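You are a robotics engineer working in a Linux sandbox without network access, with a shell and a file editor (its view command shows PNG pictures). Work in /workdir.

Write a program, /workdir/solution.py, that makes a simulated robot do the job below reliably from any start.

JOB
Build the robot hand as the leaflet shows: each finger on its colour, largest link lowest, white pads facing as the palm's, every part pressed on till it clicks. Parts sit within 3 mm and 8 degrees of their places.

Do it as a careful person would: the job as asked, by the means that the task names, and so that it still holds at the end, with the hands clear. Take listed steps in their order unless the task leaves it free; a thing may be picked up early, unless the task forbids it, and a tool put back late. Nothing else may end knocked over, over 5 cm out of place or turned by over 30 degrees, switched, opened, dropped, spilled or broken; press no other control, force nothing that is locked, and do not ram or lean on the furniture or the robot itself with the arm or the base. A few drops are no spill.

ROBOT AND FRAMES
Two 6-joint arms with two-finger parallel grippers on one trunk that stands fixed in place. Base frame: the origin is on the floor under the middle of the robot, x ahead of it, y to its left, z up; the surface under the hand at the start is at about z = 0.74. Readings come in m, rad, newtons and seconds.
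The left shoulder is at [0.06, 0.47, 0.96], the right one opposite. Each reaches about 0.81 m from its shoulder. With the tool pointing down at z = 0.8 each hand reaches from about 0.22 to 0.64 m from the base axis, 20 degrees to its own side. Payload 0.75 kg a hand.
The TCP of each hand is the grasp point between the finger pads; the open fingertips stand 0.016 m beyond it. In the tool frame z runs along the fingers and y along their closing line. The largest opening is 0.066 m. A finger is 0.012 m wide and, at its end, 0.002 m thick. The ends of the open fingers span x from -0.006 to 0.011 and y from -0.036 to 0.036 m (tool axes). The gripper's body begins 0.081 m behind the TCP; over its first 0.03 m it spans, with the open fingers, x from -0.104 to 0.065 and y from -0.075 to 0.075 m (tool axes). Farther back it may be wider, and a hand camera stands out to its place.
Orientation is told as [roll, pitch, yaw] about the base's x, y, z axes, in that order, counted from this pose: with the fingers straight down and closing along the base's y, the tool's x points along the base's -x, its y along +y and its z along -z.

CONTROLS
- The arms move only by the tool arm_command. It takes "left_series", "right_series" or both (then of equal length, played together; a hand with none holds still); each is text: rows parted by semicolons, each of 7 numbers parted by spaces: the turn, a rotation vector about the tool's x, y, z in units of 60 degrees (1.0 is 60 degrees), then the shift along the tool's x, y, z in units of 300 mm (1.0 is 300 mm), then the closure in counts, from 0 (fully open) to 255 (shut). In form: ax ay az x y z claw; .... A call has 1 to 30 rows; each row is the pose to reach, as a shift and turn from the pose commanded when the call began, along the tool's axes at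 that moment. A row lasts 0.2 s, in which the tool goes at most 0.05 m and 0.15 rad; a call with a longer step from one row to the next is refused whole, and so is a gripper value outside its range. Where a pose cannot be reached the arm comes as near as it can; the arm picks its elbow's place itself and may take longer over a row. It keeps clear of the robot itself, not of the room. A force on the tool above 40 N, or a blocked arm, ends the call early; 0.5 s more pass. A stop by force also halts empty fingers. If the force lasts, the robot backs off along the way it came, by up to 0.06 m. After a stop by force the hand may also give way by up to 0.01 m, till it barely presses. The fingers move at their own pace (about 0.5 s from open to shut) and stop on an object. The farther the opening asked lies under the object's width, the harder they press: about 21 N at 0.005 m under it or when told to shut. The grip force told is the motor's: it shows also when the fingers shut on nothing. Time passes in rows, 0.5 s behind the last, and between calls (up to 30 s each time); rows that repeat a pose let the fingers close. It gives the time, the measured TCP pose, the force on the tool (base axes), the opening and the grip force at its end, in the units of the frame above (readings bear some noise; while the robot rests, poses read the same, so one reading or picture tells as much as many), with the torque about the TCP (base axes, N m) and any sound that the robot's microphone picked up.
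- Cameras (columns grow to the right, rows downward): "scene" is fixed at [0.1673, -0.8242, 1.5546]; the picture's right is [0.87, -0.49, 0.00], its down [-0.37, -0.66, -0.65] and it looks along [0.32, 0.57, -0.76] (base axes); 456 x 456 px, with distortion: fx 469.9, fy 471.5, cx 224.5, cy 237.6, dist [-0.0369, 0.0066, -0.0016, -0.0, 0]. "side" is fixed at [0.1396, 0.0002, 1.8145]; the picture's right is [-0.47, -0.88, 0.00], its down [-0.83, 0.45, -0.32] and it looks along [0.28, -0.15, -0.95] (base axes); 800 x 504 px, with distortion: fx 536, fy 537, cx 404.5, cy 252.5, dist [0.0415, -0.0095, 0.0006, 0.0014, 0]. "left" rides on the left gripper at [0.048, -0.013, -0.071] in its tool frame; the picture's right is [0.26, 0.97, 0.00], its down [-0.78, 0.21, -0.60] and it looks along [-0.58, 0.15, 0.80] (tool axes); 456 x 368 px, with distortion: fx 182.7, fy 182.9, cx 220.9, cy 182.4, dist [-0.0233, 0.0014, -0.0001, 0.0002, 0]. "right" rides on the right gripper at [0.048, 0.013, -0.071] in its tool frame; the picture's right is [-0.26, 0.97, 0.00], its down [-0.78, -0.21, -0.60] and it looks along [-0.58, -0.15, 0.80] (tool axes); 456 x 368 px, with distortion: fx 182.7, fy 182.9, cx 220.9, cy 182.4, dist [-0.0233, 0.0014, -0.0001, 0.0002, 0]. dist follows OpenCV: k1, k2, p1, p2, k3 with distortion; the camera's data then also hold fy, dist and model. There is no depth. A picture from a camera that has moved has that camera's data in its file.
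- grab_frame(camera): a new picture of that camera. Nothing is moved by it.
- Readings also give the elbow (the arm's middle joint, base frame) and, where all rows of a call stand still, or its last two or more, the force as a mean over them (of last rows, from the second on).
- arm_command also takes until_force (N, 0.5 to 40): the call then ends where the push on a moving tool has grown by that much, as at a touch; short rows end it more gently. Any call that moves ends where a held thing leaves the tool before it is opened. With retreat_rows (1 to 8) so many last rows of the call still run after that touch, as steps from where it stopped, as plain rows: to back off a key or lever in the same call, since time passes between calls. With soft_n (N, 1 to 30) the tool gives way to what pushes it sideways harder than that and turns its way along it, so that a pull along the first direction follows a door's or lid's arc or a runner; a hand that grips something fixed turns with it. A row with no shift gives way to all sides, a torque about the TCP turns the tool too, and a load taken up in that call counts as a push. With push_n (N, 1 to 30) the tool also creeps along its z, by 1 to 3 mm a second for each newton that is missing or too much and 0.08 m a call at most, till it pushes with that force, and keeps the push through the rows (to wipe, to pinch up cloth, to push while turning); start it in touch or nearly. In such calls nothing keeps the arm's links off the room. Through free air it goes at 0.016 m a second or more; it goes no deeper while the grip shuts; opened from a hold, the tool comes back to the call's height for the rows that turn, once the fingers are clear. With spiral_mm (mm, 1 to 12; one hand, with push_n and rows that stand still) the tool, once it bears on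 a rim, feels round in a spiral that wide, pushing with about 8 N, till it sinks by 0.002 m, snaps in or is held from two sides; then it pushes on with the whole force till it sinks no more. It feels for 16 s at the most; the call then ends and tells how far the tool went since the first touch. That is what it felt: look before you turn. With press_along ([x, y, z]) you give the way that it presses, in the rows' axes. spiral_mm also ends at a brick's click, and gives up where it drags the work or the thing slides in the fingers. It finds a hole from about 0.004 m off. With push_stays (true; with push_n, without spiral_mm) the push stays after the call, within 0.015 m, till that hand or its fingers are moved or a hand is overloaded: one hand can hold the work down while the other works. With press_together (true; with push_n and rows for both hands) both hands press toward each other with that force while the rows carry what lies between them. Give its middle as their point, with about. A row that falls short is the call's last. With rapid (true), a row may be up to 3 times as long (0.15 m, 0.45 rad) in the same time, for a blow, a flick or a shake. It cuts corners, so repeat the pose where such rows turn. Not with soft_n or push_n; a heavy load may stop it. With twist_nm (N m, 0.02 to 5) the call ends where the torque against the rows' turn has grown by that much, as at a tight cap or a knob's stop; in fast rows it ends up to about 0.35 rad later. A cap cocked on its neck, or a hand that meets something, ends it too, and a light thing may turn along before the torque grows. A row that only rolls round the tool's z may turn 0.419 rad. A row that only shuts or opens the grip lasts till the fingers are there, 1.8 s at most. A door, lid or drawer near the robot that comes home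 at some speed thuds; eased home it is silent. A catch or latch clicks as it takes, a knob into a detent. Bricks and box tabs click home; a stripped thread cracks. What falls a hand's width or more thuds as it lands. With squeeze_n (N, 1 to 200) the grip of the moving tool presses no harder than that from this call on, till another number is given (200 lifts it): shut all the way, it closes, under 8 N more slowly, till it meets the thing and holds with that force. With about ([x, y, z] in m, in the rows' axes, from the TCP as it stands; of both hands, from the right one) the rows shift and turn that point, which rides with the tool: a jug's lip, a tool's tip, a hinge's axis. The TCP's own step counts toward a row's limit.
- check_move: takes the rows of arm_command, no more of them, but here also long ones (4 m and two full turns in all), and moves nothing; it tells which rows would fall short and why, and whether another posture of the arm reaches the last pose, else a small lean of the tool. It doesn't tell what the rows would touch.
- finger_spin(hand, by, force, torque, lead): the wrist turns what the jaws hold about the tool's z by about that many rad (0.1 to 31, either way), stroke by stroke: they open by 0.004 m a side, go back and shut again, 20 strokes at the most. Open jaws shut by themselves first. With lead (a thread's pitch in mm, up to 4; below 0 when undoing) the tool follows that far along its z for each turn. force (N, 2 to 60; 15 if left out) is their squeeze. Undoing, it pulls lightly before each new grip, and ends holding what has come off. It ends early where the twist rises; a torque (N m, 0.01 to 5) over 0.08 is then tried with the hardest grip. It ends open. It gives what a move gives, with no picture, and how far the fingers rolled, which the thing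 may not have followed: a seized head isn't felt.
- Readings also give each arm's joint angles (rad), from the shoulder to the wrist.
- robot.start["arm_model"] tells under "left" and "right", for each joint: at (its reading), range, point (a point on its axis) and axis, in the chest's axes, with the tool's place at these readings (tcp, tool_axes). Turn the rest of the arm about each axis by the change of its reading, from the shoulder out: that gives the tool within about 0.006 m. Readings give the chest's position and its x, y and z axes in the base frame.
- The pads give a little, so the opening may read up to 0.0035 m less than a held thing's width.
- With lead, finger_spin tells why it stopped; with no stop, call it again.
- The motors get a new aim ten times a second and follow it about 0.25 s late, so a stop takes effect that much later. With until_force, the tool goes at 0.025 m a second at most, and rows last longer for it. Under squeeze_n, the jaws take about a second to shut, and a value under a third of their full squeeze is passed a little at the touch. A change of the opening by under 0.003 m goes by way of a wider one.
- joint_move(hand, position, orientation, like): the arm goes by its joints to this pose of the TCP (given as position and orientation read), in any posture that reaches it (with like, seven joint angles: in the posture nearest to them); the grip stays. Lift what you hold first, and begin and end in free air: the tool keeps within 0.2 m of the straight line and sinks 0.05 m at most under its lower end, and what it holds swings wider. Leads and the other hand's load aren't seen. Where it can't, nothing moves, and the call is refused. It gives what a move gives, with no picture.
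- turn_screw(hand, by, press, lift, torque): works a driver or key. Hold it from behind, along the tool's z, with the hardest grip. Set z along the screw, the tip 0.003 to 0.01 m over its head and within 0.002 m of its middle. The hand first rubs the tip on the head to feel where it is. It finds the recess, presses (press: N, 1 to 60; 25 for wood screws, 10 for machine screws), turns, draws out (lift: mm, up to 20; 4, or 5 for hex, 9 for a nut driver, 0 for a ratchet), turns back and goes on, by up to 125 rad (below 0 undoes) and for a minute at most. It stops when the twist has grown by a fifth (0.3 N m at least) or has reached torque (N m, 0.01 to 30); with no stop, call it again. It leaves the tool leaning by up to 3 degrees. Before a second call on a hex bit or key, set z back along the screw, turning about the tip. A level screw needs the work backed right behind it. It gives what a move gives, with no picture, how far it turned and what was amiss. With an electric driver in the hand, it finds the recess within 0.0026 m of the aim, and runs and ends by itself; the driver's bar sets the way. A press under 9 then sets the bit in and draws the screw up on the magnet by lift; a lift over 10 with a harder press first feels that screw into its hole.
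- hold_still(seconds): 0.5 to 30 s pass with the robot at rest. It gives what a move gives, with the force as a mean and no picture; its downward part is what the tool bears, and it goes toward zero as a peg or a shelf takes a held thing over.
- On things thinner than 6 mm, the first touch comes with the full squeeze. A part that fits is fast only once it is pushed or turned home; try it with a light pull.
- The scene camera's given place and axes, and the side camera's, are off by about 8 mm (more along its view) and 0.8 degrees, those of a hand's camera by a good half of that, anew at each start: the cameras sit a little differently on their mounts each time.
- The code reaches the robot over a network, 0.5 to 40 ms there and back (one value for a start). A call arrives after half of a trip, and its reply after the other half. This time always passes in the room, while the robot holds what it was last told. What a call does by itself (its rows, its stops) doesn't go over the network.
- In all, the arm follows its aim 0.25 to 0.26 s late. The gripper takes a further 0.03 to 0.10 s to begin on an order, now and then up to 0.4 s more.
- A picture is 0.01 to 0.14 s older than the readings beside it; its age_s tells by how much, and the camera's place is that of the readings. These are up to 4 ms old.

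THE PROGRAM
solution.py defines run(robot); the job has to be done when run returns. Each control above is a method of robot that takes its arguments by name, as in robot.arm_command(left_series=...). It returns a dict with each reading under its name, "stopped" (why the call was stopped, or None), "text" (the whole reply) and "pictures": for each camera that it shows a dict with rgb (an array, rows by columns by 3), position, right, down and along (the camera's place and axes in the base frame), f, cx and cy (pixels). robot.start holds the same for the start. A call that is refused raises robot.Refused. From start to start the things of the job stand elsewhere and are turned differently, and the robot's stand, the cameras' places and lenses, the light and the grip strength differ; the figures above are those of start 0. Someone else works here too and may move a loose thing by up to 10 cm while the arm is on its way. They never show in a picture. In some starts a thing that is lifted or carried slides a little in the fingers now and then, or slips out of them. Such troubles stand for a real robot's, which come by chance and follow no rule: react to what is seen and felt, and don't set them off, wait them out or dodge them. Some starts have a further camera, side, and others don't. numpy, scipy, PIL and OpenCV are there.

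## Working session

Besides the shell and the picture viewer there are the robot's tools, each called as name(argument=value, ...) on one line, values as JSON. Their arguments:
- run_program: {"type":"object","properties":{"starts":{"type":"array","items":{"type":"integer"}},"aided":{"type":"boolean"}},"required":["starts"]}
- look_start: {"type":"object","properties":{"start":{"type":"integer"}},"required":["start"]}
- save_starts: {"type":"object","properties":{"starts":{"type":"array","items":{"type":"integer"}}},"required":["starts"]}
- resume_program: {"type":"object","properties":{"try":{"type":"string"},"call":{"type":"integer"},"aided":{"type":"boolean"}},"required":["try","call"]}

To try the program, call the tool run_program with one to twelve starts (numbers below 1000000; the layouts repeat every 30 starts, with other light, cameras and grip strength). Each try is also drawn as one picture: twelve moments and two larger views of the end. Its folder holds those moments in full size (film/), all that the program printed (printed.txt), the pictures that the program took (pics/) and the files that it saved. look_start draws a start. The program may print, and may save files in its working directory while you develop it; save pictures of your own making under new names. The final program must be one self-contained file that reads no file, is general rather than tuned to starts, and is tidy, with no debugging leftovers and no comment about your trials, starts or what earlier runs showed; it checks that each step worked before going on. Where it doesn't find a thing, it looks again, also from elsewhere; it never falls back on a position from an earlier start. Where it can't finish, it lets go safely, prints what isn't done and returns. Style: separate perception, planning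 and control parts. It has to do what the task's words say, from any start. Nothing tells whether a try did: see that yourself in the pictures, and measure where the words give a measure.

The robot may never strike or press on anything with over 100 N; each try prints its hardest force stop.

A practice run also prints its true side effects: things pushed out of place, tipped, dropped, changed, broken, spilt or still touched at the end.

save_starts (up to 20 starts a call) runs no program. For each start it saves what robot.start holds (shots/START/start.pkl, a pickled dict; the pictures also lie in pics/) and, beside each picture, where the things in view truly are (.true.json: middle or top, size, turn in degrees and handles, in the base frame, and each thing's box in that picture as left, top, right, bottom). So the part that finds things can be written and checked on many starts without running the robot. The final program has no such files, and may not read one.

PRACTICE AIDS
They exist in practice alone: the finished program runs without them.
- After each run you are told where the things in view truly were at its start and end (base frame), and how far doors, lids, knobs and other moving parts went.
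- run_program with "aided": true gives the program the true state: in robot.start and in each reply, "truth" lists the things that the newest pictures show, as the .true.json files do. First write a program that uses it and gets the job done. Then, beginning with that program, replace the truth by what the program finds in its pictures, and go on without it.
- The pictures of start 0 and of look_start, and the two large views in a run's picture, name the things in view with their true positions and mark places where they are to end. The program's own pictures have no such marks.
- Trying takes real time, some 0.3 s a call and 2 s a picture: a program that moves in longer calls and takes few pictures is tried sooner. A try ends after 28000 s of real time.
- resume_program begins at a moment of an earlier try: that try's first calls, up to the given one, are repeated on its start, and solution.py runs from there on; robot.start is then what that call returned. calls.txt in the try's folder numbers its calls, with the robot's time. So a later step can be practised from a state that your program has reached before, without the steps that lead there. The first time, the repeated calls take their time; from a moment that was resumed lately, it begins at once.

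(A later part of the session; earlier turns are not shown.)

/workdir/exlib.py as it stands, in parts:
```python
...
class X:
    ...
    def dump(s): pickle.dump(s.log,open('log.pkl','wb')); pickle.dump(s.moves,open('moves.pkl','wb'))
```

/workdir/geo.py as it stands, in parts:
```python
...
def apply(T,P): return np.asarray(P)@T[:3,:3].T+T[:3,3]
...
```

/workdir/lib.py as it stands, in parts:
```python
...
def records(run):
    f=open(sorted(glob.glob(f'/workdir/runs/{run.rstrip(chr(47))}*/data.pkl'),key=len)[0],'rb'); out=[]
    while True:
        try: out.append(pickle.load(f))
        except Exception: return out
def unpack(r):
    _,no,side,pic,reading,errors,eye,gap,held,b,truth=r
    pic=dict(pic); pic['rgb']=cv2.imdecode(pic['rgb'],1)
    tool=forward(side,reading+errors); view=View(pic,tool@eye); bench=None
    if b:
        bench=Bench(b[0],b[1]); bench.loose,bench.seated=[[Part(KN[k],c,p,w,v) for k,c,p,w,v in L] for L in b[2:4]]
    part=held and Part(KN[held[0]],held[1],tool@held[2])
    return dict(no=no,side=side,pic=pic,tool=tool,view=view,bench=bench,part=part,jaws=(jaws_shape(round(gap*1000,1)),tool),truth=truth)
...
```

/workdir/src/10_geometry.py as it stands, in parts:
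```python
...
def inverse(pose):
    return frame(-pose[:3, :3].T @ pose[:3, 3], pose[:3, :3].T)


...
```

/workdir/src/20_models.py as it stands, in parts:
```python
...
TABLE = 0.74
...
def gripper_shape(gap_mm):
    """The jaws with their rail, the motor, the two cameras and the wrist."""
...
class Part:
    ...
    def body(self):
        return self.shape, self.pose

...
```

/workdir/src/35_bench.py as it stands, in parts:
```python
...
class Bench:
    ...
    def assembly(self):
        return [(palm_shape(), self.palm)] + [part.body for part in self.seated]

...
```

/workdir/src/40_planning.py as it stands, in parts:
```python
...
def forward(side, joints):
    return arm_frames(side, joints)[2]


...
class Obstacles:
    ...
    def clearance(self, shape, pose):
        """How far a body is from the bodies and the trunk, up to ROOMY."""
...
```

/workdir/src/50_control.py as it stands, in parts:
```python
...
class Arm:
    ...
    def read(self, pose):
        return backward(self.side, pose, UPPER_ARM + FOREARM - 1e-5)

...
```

```bash
cd /workdir; sed -n '/^def outline/,/^def shifts/p;/^def top_of/,/^def find_leaflet/p' src/30_perception.py; grep -A22 "c514 p91 STEP" runs/037_start412/log.txt | cut -c1-130 | head -20; python - <<'EOF'
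from lib import *
np.set_printoptions(precision=1,suppress=True,linewidth=200)
R=[r for r in records('037_start412/') if r[0]=='pic']
for r in R[-10:-3]: print(r[1],[(t['centre'],t.get('tilt')) for t in r[10] if t['centre'][2]>0.9 and -0.03<t['centre'][1]<0.01])
for r in records('037_start421/'):
    if r[0]=='pic' and r[1]==61: u=unpack(r); err=r[5]
    if r[0]=='move' and 426<=r[1]<=431:
        q=r[4]+err if r[1]>427 else r[4]; T=forward(r[2],q); print(r[1],r[2],1000*T[:3,3],np.degrees(q),'cmd',1000*forward(r[2],r[3])[:3,3],'F',r[7],r[8],'gap',r[9])
        if r[1]>427:
            b=u['bench']; g=gripper_shape(round(r[9]*1000))
            print('    table %.1f'%(1000*(apply(T,g.corners)[:,2].min()-TABLE)),[(n,round(1000*c,1)) for n,body in [('palm',b.assembly[0])]+[(str(p),p.body) for p in b.seated+b.loose] for c in [g.clearance(apply(inverse(T)@body[1],body[0].cloud)).min()] if c<0.02])
EOF
```

```text
def outline(view, shape, pose):
    """Points about 2.5 pixels apart on the silhouette and sharp edges of a body, with the edges' directions."""
    front = shape.planes[:, :3] @ apply(inverse(pose), view.eye) + shape.planes[:, 3] > 0
    one, other = front[shape.faces].T
    sharp = shape.planes[shape.faces, :3].prod(1).sum(1) < 0.3
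    edges = apply(pose, shape.edges[(one != other) | (one & other & sharp)])
    ends = view.project(edges)
    counts = np.clip(np.round(length(ends[:, 0] - ends[:, 1]) / 2.5), 1, 60).astype(int)
    edge = np.repeat(np.arange(len(edges)), counts)
    share = (np.arange(len(edge)) - np.repeat(np.cumsum(counts) - counts, counts) + 0.5) / counts[edge]
    direction = edges[edge, 1] - edges[edge, 0]
    return edges[edge, 0] + direction * share[:, None], direction


def expected_steps(stuff):
    """From the stuff met across each edge (six probes): the signal that steps there, the step's sign, and its worth."""
    before, after = stuff[:, 2], stuff[:, 3]
    signal, sign, worth = np.zeros(len(stuff), int), np.zeros(len(stuff)), np.zeros(len(stuff))
    coloured = [(side >= RED) & (side <= YELLOW) for side in (before, after)]
    is_before, is_after = stuff == before[:, None], stuff == after[:, None]
    even_before, even_after = is_before[:, :3].all(1), is_after[:, 3:].all(1)
    grey = even_before & even_after & ~coloured[0] & ~coloured[1] & (before != after)
    worth[grey] = 0.6
    sign[grey] = ((before == DARK) * 1.0 - (after == DARK))[grey]
    fold = is_before.all(1) & coloured[0]
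    signal[fold], worth[fold] = before[fold], 0.3
    ends = coloured[0] & even_before & ~is_before[:, 3:].any(1)
    signal[ends], sign[ends], worth[ends] = before[ends], -1, 1
    begins = coloured[1] & even_after & ~is_after[:, :3].any(1)
    signal[begins], sign[begins], worth[begins] = after[begins], 1, 1
    worth[((stuff == METAL) | (stuff == UNKNOWN)).any(1) & ~ends & ~begins] = 0
    return signal, sign, worth


def edge_slopes(view, lines, normals, signal, sign):
    """How steeply the picture steps, in the way that is expected, at each pixel of the lines across the edges.

    A colour in deep shade gives a faint signal, so a step in brightness adds to it where the colour's share ends.
    """
    def slopes(image, its):
        along = normals[its, None, ::-1] * (-1, 1)
        profile = sum(sample(image, lines[its] + along * beside, cv2.INTER_CUBIC) for beside in (-0.8, 0, 0.8)) / 3
        return profile[:, 4:] + profile[:, 3:-1] - profile[:, 1:-3] - profile[:, :-4]

    slope = np.zeros((len(lines), lines.shape[1] - 4))
    for i in np.unique(signal):
        its = signal == i
        step, way = slopes(view.signals[i], its), sign[its, None]
        slope[its] = np.where(way == 0, np.abs(step), step * way)
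        if i in COLOURS:
            before, after = (sample(view.shares[i], lines[its, 2:-2] + normals[its, None] * far) for far in (-2, 2))
            slope[its] += 0.3 * np.abs(slopes(view.signals[0], its)) * np.clip(way * (after - before), 0, 1)
    return slope


def match_edges(view, bodies, others, reach):
    """Searches across the bodies' visible edges. Gives points, normals, offsets in pixels, worths and firmness."""
    points, directions = (np.vstack(part) for part in zip(*[outline(view, *body) for body in bodies]))
    seen = view.inside(view.project(points), 4)
    sight = points[seen] - view.eye
    seen[seen] = cast(bodies + others, view.eye, unit(sight))[0] > length(sight) - 3e-4
    if seen.sum() < 8:
        return None
    points, pixels = points[seen], view.project(points[seen])
    normals = unit(view.project(points + directions[seen] * 1e-3) - pixels + 1e-15)[:, ::-1] * (-1, 1)
    probes = pixels[:, None] + normals[:, None] * np.array([-2.4, -1.4, -0.3, 0.3, 1.4, 2.4])[:, None]
    signal, sign, worth = expected_steps(cast(bodies + others, view.eye, view.rays(probes))[1].reshape(-1, 6))
    steps = np.arange(-reach - 1.5, reach + 1.51, 0.5)
    slope = edge_slopes(view, pixels[:, None] + normals[:, None] * steps[:, None], normals, signal, sign)
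    left, mid, right, steps = slope[:, :-2], slope[:, 1:-1], slope[:, 2:], steps[3:-3]
    peaks = mid * (mid >= left) * (mid > right)
    best = np.arange(len(points)), (peaks * np.exp(-0.5 * (steps / reach) ** 2)).argmax(1)
    bend = np.minimum(left[best] - 2 * mid[best] + right[best], -1e-9)
    offsets = steps[best[1]] + 0.25 * np.clip((left[best] - right[best]) / bend, -1, 1)
    return points, normals, offsets, worth, np.clip((peaks[best] - 0.03) / 0.1, 0, 1)


def fit(view, bodies, others, shift, turn, reach, axes=np.eye(3), pivot=None):
    """Moves the bodies as one till their edges meet the picture's; the other bodies only hide them.

    shift and turn tell how far off they may be along and about the axes, reach how many pixels that makes.
    Gives the motion, and the share of the visible edges that are met.
    """
    pivot = apply(bodies[0][1], bodies[0][0].centre) if pivot is None else pivot
    both = np.kron(np.eye(2), axes)
    prior = both @ np.diag(np.concatenate([shift * np.ones(3), turn * np.ones(3)]) ** -2.0) @ both.T
    state, motion, share = np.zeros(6), np.eye(4), 0.0
    for reach in [r for r in (16, 12, 9, 6, 4, 3) if r <= reach] + [2, 2]:
        matches = match_edges(view, moved(bodies, motion), others, reach)
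        if matches is None:
            return np.eye(4), 0.0
        points, normals, offsets, worth, firmness = matches
        pixels = view.project(points)
        gain = ((view.project(points + 1e-6 * np.eye(3)[:, None]) - pixels) * normals).sum(2).T / 1e-6
        jacobian = np.column_stack([gain, np.cross(points - pivot - state[:3], gain)])
        step = np.zeros(6)
        for scale in reach / np.array([2, 3, 5, 5]):
            weights = worth * firmness / (1 + ((offsets - jacobian @ step) / scale) ** 2) ** 2 / (2 * scale) ** 2
            step = np.linalg.solve(jacobian.T @ (jacobian * weights[:, None]) + prior,
                                   jacobian.T @ (weights * offsets) - prior @ state)
        state += step
        motion = frame(pivot + state[:3], turned(state[3:])) @ frame(-pivot)
        share = (worth * firmness * (np.abs(offsets - jacobian @ step) < 1)).sum() / max(worth.sum(), 8)
    return motion, share


def best_fit(view, bodies, others, guesses, enough, **spread):
    """Fits from one guess (a motion) after the other till one is good enough. Gives the best."""
    best = np.eye(4), -1.0
    for guess in guesses:
        motion, share = fit(view, moved(bodies, guess), others, **spread)
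        if share > best[1] + 0.05:
            best = motion @ guess, share
        if share >= enough:
            break
    return best


def shifts(distance):
def top_of(finger):
    """The middle of the top part of a finger, which is a list of bodies from the lowest up."""
    return apply(finger[-1][1], finger[-1][0].centre)


def leaning(finger, shift):
    """The motion that tilts a finger about its socket, so that its top part shifts by this much."""
    socket = finger[0][1][:3, 3]
    return turned_about(socket, np.cross(Z, shift) / (top_of(finger) - socket)[2])


def find_leans(view, palm, fingers, hand):
    """For each finger: the line of sight to its top, that top's shift beside all the rest, and the evidence for it."""
    whole, _ = find_assembly(view, sum(fingers, [palm]), hand, fingers[0][0][1][:3, 3])
    for finger in fingers:
        rest, top = sum([other for other in fingers if other is not finger], [palm]), top_of(finger)
        offset = fit(view, moved(rest, whole), hand + moved(finger, whole), shift=0.002, turn=0.008, reach=3)[0] @ whole
        finger, others = moved(finger, offset), hand + moved(rest, offset)
        socket = finger[0][1][:3, 3]
        lean, _ = best_fit(view, finger, others, [leaning(finger, guess[:3, 3]) for guess in shifts(0.01)], 0.55,
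                           shift=0.0005, turn=(0.04, 0.04, 0.005), reach=6, pivot=socket)
        matches, evidence = match_edges(view, moved(finger, lean), others, 2), 0.0
        if matches:
            points, _, offsets, worth, firmness = matches
            evidence = (worth * firmness * (np.abs(offsets) < 1) * ((points - socket)[:, 2] / 0.1) ** 2).sum()
        yield unit(top - view.eye), apply(inverse(offset) @ lean @ offset, top) - top, evidence


def joint_shift(looks):
    """The level shift that best meets some looks at a finger; each of them is sure across its line of sight."""
    weights, total = 0.3 * np.eye(2), np.zeros(2)
    for sight, shift, evidence in looks:
        weight = evidence * (np.eye(2) - 0.9 * np.outer(sight[:2], sight[:2]) / max(sight[:2] @ sight[:2], 0.3))
        weights, total = weights + weight, total + weight @ shift[:2]
    return np.append(np.linalg.solve(weights, total), 0)


def find_leaflet(views, palm):
2273 917.7 c514 p91 STEP fingertip left final cost 2.2 face -180 tilt 30 h 12 [ 312.9 -154.8  751.6]  LYING [0. 0. 0. 0.]
2280 921.9 c517 p91    grip [-1.   0.4  0.3] [-0.1  0.1 -0. ] F [-1.8  3.6  2.9]
2288 924.7 c519 p91    drawn up [-0.9  1.  -1. ] [-0.2  0.  -0.1] F [ 1.6 -3.4 -2.9]
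2313 932.4 c522 p92 assembly 0.70 [ 1.  -1.5 -2.7] [ 0.3 -0.3 -0.6]
2313 932.4 c522 p92 in hand 0.88 [-5.4  0.4  3.6] [ 0.2 -0.   0.1] gap 22.2
2313 932.4 c522 p92 support 0.16 [-0.3  0.1 -0. ]
2313 932.4 c522 p92 replanned (True, np.float64(0.21317212153316))
2349 943.9 c525 p93 assembly 0.74 [ 1.2 -0.9 -2.1] [ 0.1 -0.3 -0.7]
2349 943.9 c525 p93 in hand 0.83 [ 0.2  0.1 -0.2] [-0. -0.  0.] gap 22.2
2349 943.9 c525 p93 support 0.00 [0. 0. 0.]
2360 947.7 c527 p93    above [-0.4  1.  17.8] [ 0.2 -0.3 -0.1] F [ 2.8 -5.9  0. ]
2365 949.6 c528 p93    on peg [ 1.2 -0.   9. ] [-0.2 -0.3  0.2] F [-1.1  0.3  5.4]
2370 951.0 c529 p93    press 7 False [ 1.3 -0.3  5.8] [-0.5 -0.3  0.3] F [ 2.1 -1.5 10.9]
2375 952.3 c530 p93    press 11 False [ 2.3 -2.2  5.5] [-0.8 -0.7 -0. ] F [ 0.1 -0.6 12.2]
2379 953.6 c531 p93   reply ['heard: snap']
2379 953.6 c531 p93    press 15 True [ 2.  -1.8  1.7] [-0.7 -0.6 -0.2] F [ 0.2  0.1 13.4]
2382 954.7 c532 p93    flatten [ 2.2 -1.8  1.6] [-0.8 -0.7 -0.1] F [ 1.  -1.4 14.1]
2390 958.0 c535 p93 calibrated r n21 med 0.6 max 2.1 [ 0.2 -0.2 -0.  -0.3 -0.7  2.7] l n13 med 1.2 max 2.8 [-1.2  0.   0.   3.6 -0
2390 958.0 c535 p93 BENCH fingertip leaflet (array([ 665.9, -262.4]), 11) fingertip [803. 357.] w1; fingertip [790. 313.] w1
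2437 980.7 c543 p96 lean red [ 0.3 -0.5] az-126 [1.4 0.5] 62 az-150 [-0.2 -0.7] 49 az139 [-1.   0.5] 116
91 [([0.427, -0.008, 0.904], 0), ([0.424, -0.008, 0.935], 1)]
92 [([0.427, -0.008, 0.904], 0), ([0.424, -0.008, 0.935], 1), ([0.426, -0.004, 0.989], 6)]
93 [([0.427, -0.008, 0.904], 0), ([0.424, -0.008, 0.935], 1), ([0.424, -0.009, 0.995], 5)]
94 [([0.428, -0.009, 0.905], 1), ([0.424, -0.01, 0.935], 2), ([0.426, -0.011, 0.958], 3)]
95 [([0.428, -0.009, 0.905], 1), ([0.424, -0.01, 0.935], 2), ([0.426, -0.011, 0.958], 3)]
96 [([0.428, -0.009, 0.905], 1), ([0.424, -0.01, 0.935], 2), ([0.426, -0.011, 0.958], 3)]
97 [([0.428, -0.009, 0.905], 1), ([0.424, -0.01, 0.935], 2), ([0.426, -0.011, 0.958], 3)]
426 right [ 469.2 -207.3  835.9] [21.3 35.4 86.4 32.6 62.7 76.2] cmd [ 476.3 -204.5  844.6] F [-4.0, -1.3, 1.0] [0.01, 0.08, 0.09] gap 0.0358
428 right [ 482.1 -207.4  800. ] [16.2 46.6 79.4 45.5 70.4 56.1] cmd [ 479.3 -210.3  795.5] F [-11.5, -7.4, 13.8] [0.28, -0.16, 0.05] gap 0.0342
    table 46.3 [('palm', np.float64(1.0)), ('yellow knuckle', np.float64(2.0)), ('fingertip', np.float64(14.7))]
429 right [ 482.  -208.2  800. ] [16.1 46.7 79.4 45.6 70.6 54.5] cmd [ 472.7 -210.3  772.6] F [-3.9, -2.9, 3.1] [0.1, -0.05, 0.03] gap 0.0359
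    table 46.0 [('palm', np.float64(1.5)), ('yellow knuckle', np.float64(2.5)), ('fingertip', np.float64(14.9))]
430 right [ 482.1 -208.1  800.1] [16.1 46.6 79.4 45.6 70.6 54.5] cmd [ 474.4 -212.   796.8] F [0.0, -0.7, -0.2] [-0.06, -0.04, -0.03] gap 0.0358
    table 46.1 [('palm', np.float64(1.6)), ('yellow knuckle', np.float64(2.4)), ('fingertip', np.float64(15.0))]
431 right [ 487.9 -207.9  842.7] [16.1 41.8 78.9 44.2 72.8 59.2] cmd [ 482.6 -210.6  850.1] F [0.2, -0.8, -1.5] [0.03, -0.06, -0.07] gap 0.0358
    table 88.4 [('yellow knuckle', np.float64(3.5)), ('yellow long link', np.float64(8.6))]
```

```bash
cd /workdir; cat > t103.py <<'EOF'
# free moves: how far over the goal they end, and with what force; and the inspection pictures
from lib import *
import re
rows=[]; sets=[]
for f in sorted(glob.glob('runs/0[23]*/data.pkl')):
    run=f.split('/')[1]; R=records(run+'/'); F={r[1]:r[7] for r in R if r[0]=='move'}
    for r in R:
        if r[0]=='goal' and r[5]: rows.append((run,r[1],*(1000*(forward(r[2],r[4])-forward(r[2],r[3]))[:3,3]),*F[r[1]]))
    P={r[1]:r for r in R if r[0]=='pic'}
    for no in sorted({int(m) for m in re.findall(r' p(\d+) lean \w+ \[',open(f'runs/{run}/log.txt').read())}): sets.append((run,[P[n] for n in (no-2,no-1,no)]))
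pickle.dump(sets,open('inspections.pkl','wb')); print(len(rows),len(sets))
A=np.array([r[2:] for r in rows]); print(np.percentile(A[:,2],[50,99,99.9]),np.percentile(A[:,5],[50,99,99.9]))
for r in rows:
    if r[4]>3 and r[7]>6: print(r[0],r[1],np.round(r[2:],1))
EOF
OMP_NUM_THREADS=1 python t103.py | tail -40
```

```text
22220 128
[ 0.10951973  6.84422901 25.26568165] [0.7    2.5    5.4343]
020_start2 88 [-0.5 -4.1 14.9 -1.8  3.4 12.1]
020_start2 150 [-3.  -6.5 14.4 -1.4  3.  14.4]
020_start2 151 [10.9  0.3  5.8  1.8 -1.7 11.8]
020_start2 380 [ 0.3 -7.6 14.3  0.4 -1.9 17.3]
020_start2 381 [ 0.3 -8.8 25.2 -2.7  4.2 31.6]
020_start2 382 [ 1.1 -5.  11.8 -0.5 -1.8 28.8]
020_start2 455 [ 5.4 -4.7 13.8  1.8 -3.1 15.1]
020_start2 456 [ 5.2 -4.7 24.7  1.3 -0.5 17.6]
020_start2 457 [ 6.1 -3.1 13.8  3.7 -7.2 10.4]
020_start2 458 [ 5.7 -3.1 24.5  2.5 -4.  10.8]
020_start2 459 [ 5.7 -3.  14.3  4.3 -7.2  7.5]
020_start2 460 [ 5.  -2.6 24.6  4.7 -4.9  7.4]
020_start25 154 [ 1.2  0.7 16.1  0.2 -2.3  8. ]
037_start412 299 [ 2.5 -1.7 13.3 -2.4  5.6 18.5]
037_start421 428 [  2.3  -0.5   9.4 -11.5  -7.4  13.8]
```

```bash
cd /workdir && ls && wc -l src/* && cat build.py && cat src/50_control.py
```

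```text
ba.py
backup
build.py
e1.py
e1.txt
e2.py
e3.py
e4.py
ed.py
err.pkl
exlib.py
exp.py
fing.pkl
fits.pkl
geo.py
inspections.pkl
kin.py
leaflets.pkl
lib.py
lint.py
mk.sh
mkhand.py
o1.txt
o2.txt
palms.pkl
pics
probe2.pkl
proto.py
runs
seatviews.pkl
shots
show.py
solution.py
src
start0
t1.py
t10.py
t100.py
t101.py
t102.py
t103.py
t11.py
t12.py
t13.py
t14.py
t15.py
t16.py
t17.py
t18.py
t19.py
t2.py
t20.py
t21.py
t22.py
t23.py
t24.py
t25.py
t26.py
t27.py
t28.py
t29.out
t29.py
t3.py
t30.py
t31.py
t32.py
t33.py
t34.py
t35.py
t36.py
t37.py
t38.py
t39.py
t4.py
t40.py
t41.py
t42.py
t43.py
t44.py
t45.py
t46.py
t47.py
t48.py
t49.py
t5.py
t50.py
t51.py
t52.py
t53.py
t54.py
t55.py
t56.py
t57.py
t58.py
t59.py
t6.py
t60.py
t61.py
t62.py
t63.py
t64.py
t65.py
t66.py
t67.pkl
t67.py
t68.py
t69.py
t7.py
t70.py
t71.py
t72.py
t73.py
t74.py
t75.py
t76.py
t77.py
t78.py
t79.py
t8.py
t80.py
t81.py
t82.py
t83.py
t84.py
t85.py
t86.py
t87.py
t88.py
t89.py
t9.py
t90.py
t91.py
t92.py
t93.py
t94.py
t95.py
t96.py
t97.py
t98.py
t99.py
tools.py
v
zoom.py
zoom2.py
   154 src/10_geometry.py
   202 src/20_models.py
   575 src/30_perception.py
   127 src/35_bench.py
   438 src/40_planning.py
   217 src/50_control.py
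   562 src/60_job.py
    67 src/90_debug.py
  2342 total
import glob,sys,re
final=len(sys.argv)>1
text=''
for f in sorted(glob.glob('/workdir/src/[0-8]*.py')): text+=open(f).read().rstrip('\n')+'\n\n\n'
text=text.rstrip('\n')+'\n'
if final:
    text=''.join(l for l in text.splitlines(True) if not re.match(r'\s*note(_\w+)?\(',l))
else: text+=open('/workdir/src/90_debug.py').read()
open('/workdir/solution.py','w').write(text); print(len(text.splitlines()),'lines')
# ======================================================================================================================
# Control
# ======================================================================================================================

# The joints are soft. Each sags under the hand's weight (rad per m of lever), and trails its command by its play.
STIFFNESS = np.array([50.0, 250.0, 170.0, 40.0, 120.0, 20.0])      # N m per rad
SAG = np.array([0, 0.042, 0.029, 0.04, 0.02, 0])
PLAY = np.array([0.0025, 0.0025, 0.0036, 0.001, 0.0024, 0.002])
PLAY_BY_LEVER = np.array([0, 0.024, 0.015, 0.06, 0.04, 0])
FAST, SLOW, GENTLE = 0.046, 0.02, 0.006     # metres per row
PRESSES, FLATTEN = (7, 11, 15, 19, 23, 27), 14      # newtons
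FUNNEL, DETENT = 0.009, 0.0055      # under these heights a part has entered on its peg, and has come to its catch


class Mishap(Exception):
    """A move was cut short, or did not get where it should."""


def torques(side, joints, point, force):
    """What a force on a point of the tool frame does to each joint."""
    elbow, wrist, tool, axes = arm_frames(side, joints)
    levers = apply(tool, point) - np.array([SHOULDERS[side]] * 2 + [elbow] + [wrist] * 3)
    return (axes * np.cross(levers, force)).sum(1)


class Arm:
    """One arm. Its postures and poses are the true ones: the readings with the joints' zero errors put right."""

    def __init__(self, robot, side):
        self.robot, self.side = robot, side
        self.errors, self.eye = np.zeros(6), nominal_eye(side)
        self.mount, self.mount_share = self.eye, 0.0
        self.bias, self.trend = np.zeros(6), np.zeros(6)
        self.opening, self.clicked = OPEN_GAP, False
        self.part, self.grasp, self.held = None, None, None     # what it holds, how, and that pose in the tool frame
        self.take(robot.start)
        self.command = self.reading

    def read(self, pose):
        return backward(self.side, pose, UPPER_ARM + FOREARM - 1e-5)

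    def call(self, control, **arguments):
        try:
            reply = control(**arguments)
        except self.robot.Refused as refusal:
            raise Mishap(refusal) from refusal
        self.take(reply)
        return reply

    def take(self, reply):
        self.gap, self.force = reply[f"{self.side}_finger_gap"], np.array(reply[f"{self.side}_ft_force"])
        rotation = Rotation.from_euler("xyz", reply[f"{self.side}_orientation"]).as_matrix() @ DOWN
        self.reading = self.read(frame(reply[f"{self.side}_position"], rotation))

    @property
    def joints(self):
        return self.reading + self.errors

    @property
    def tool(self):
        return forward(self.side, self.joints)

    @property
    def jaws(self):
        return jaws_shape(round(self.gap * 1000, 1)), self.tool

    @property
    def bodies(self):
        return [self.jaws] + ([(self.part.shape, self.tool @ self.held)] if self.part else [])

    def picture(self):
        picture = self.robot.grab_frame(camera=self.side)["pictures"][self.side]
        note_picture(self, picture)
        return picture

    def view(self):
        picture = self.picture()
        return View(picture, self.tool @ self.eye)

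    def synchronise(self):
        """Gives the arm an absolute command, a little over where it is, for the relative rows to start from."""
        higher = rise(self.side, self.reading, forward(self.side, self.reading)[2, 3] + 0.01)[-1]
        pose = forward(self.side, np.clip(higher, LOWEST - 0.03, HIGHEST + 0.03))
        orientation = Rotation.from_matrix(pose[:3, :3] @ DOWN).as_euler("xyz").tolist()
        self.call(self.robot.joint_move, hand=self.side, position=pose[:3, 3].tolist(), orientation=orientation,
                  like=np.insert(self.reading, 2, 0).tolist())
        self.command = self.read(pose)

    def send(self, commands, pace, rest=1):
        """Plays joint commands as rows of even length, at the present opening, and listens for a click."""
        commands = densified(np.vstack([self.command, commands]), 0.05)
        poses = np.array([forward(self.side, command) for command in commands])
        turns = [length(turn_of(b[:3, :3] @ a[:3, :3].T)) for a, b in zip(poses, poses[1:])]
        steps = np.maximum(length(np.diff(poses[:, :3, 3], axis=0)) / pace, np.array(turns) / min(5 * pace, 0.135))
        along = np.concatenate([[0], np.cumsum(steps + 1e-9)])
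        marks = np.append(np.linspace(0, along[-1], int(along[-1]) + 2)[1:], [along[-1]] * rest)
        rows = np.column_stack([np.interp(marks, along, joint) for joint in commands.T])
        claw = round(255 * (1 - self.opening / OPEN_GAP))
        for chunk in np.array_split(rows, (len(rows) + 29) // 30):
            shifts = [inverse(forward(self.side, self.command)) @ forward(self.side, row) for row in chunk]
            numbers = [(*turn_of(shift[:3, :3]) / (60 * DEGREE), *shift[:3, 3] / 0.3) for shift in shifts]
            series = ";".join(" ".join(f"{x:.6f}" for x in row) + f" {claw}" for row in numbers)
            reply = self.call(self.robot.arm_command, **{f"{self.side}_series": series})
            self.command = chunk[-1]
            note_move(self, len(chunk), reply)
            self.clicked |= "snap" in reply["text"] or "click" in reply["text"]
            if reply["stopped"] or "out of reach" in reply["text"]:
                self.command, self.trend = self.reading, np.zeros(6)
                raise Mishap(reply["stopped"] or "a pose is out of the arm's reach")

    def command_for(self, joints):
        """The command under which the joints come to rest in this posture, if they keep their present trend."""
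        levers = torques(self.side, joints, -Z * HAND / 2, -Z)
        return joints - self.errors + self.bias - SAG * levers + self.trend * (PLAY + PLAY_BY_LEVER * np.abs(levers))

    def follow(self, path, pace=FAST, free=True):
        """Goes through the postures, taking up each joint's play where it turns round.

        What a move through free air misses its end by is made up for in the next ones.
        """
        commands, last = [], self.joints
        for before, joints in zip([last, *path], path):
            moves = np.abs(joints - last) > 0.001
            self.trend, last = np.where(moves, np.sign(joints - last), self.trend), np.where(moves, joints, last)
            commands += [self.command_for(before), self.command_for(joints)]
        self.send(commands, pace)
        note_goal(self, path[-1], free)
        if free:
            self.bias = self.bias + 0.8 * np.clip(path[-1] - self.joints, -0.02, 0.02)

    def move(self, pose, pace=SLOW, free=True):
        self.follow(straight(self.side, self.tool, pose), pace, free)

    def lift(self, height):
        self.follow(rise(self.side, self.joints, self.tool[2, 3] + height), SLOW, free=False)

    def miss(self, pose, point=PINCH):
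        return apply(self.tool, point) - apply(pose, point)

    def come_down(self, pose, within, point=PINCH):
        """Comes down on the pose from above, again if this point of the tool frame ends farther beside it than that."""
        for _ in range(3):
            self.move(raised(pose, 0.011))
            self.move(pose, GENTLE)
            if length(self.miss(pose, point)[:2]) < within:
                return
        if length(self.miss(pose, point)) > 0.005:
            raise Mishap("the arm does not get to its pose")

    def draw_up(self, pose):
        """Lifts the tool to the pose, giving way to the side where it catches on something. Whether it caught."""
        for catches in range(3):
            self.move(pose)
            note_state(self, "drawn up", pose, PINCH)
            if self.miss(pose)[2] > -0.015:
                return catches > 0
            aside, self.bias = frame(0.007 * unit(self.force * (1, 1, 0) + 1e-9 * X)), np.zeros(6)
            self.move(aside @ raised(self.tool, -0.01), free=False)
            pose = aside @ pose
        raise Mishap("the hand is caught on something")

    def press(self, force, sink=0.0):
        """Changes the command so that the tool, once it has sunk by so much, pushes straight down with this force."""
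        lack = torques(self.side, self.joints, PINCH, self.force - force * Z) / STIFFNESS
        self.send([self.command + lack + self.read(raised(self.tool, -sink)) - self.joints], GENTLE, rest=2)

    def press_on(self, goal):
        """Lowers the held part over its peg and presses ever harder. Whether it clicked; it gives up on the rim."""
        foot, self.clicked = self.held[:3, 3], False
        self.come_down(raised(goal, PEG + 0.005), 0.0012, foot)
        note_state(self, "above", goal, foot)
        self.move(raised(goal, 0.005), GENTLE, free=False)
        note_state(self, "on peg", goal, foot)
        lowest = self.miss(goal, foot)[2]
        for force in PRESSES:
            self.press(force, np.clip(lowest, 0, 0.003))
            note_state(self, f"press {force} {self.clicked}", goal, foot)
            miss = self.miss(goal, foot)
            if self.clicked:
                self.press(FLATTEN)
                note_state(self, "flatten", goal, foot)
                return True
            if length(miss[:2]) > 0.006 or miss[2] < -0.007:
                break
            if miss[2] < lowest - 0.001:
                lowest = miss[2]
            elif miss[2] > (DETENT if force > 16 else FUNNEL):
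                break
        return False

    def press_at(self, pose):
        """With the jaws shut on something that yields: brings the tool to the pose and presses down there."""
        aim = pose
        for _ in range(3):
            self.move(aim, GENTLE, free=False)
            self.press(FLATTEN)
            note_state(self, "pressed", pose, PINCH)
            beside = self.miss(pose) * (1, 1, 0)
            if length(beside) < 0.0008:
                return
            aim = frame(-0.7 * beside) @ aim

    def lower_to_touch(self):
        """Goes straight down till the tool, or what it holds, bears on something."""
        for _ in range(40):
            if self.force[2] > 8 or min(apply(pose, shape.corners)[:, 2].min() for shape, pose in self.bodies) < TABLE:
                return
            self.move(raised(self.tool, -0.006), GENTLE, free=False)

    def relax(self):
        """Takes off all push."""
        self.trend = np.zeros(6)
        self.send([self.command_for(self.joints)], SLOW)

    def set_jaws(self, opening):
        self.opening = min(opening, OPEN_GAP)
        self.send([self.command], SLOW)
```

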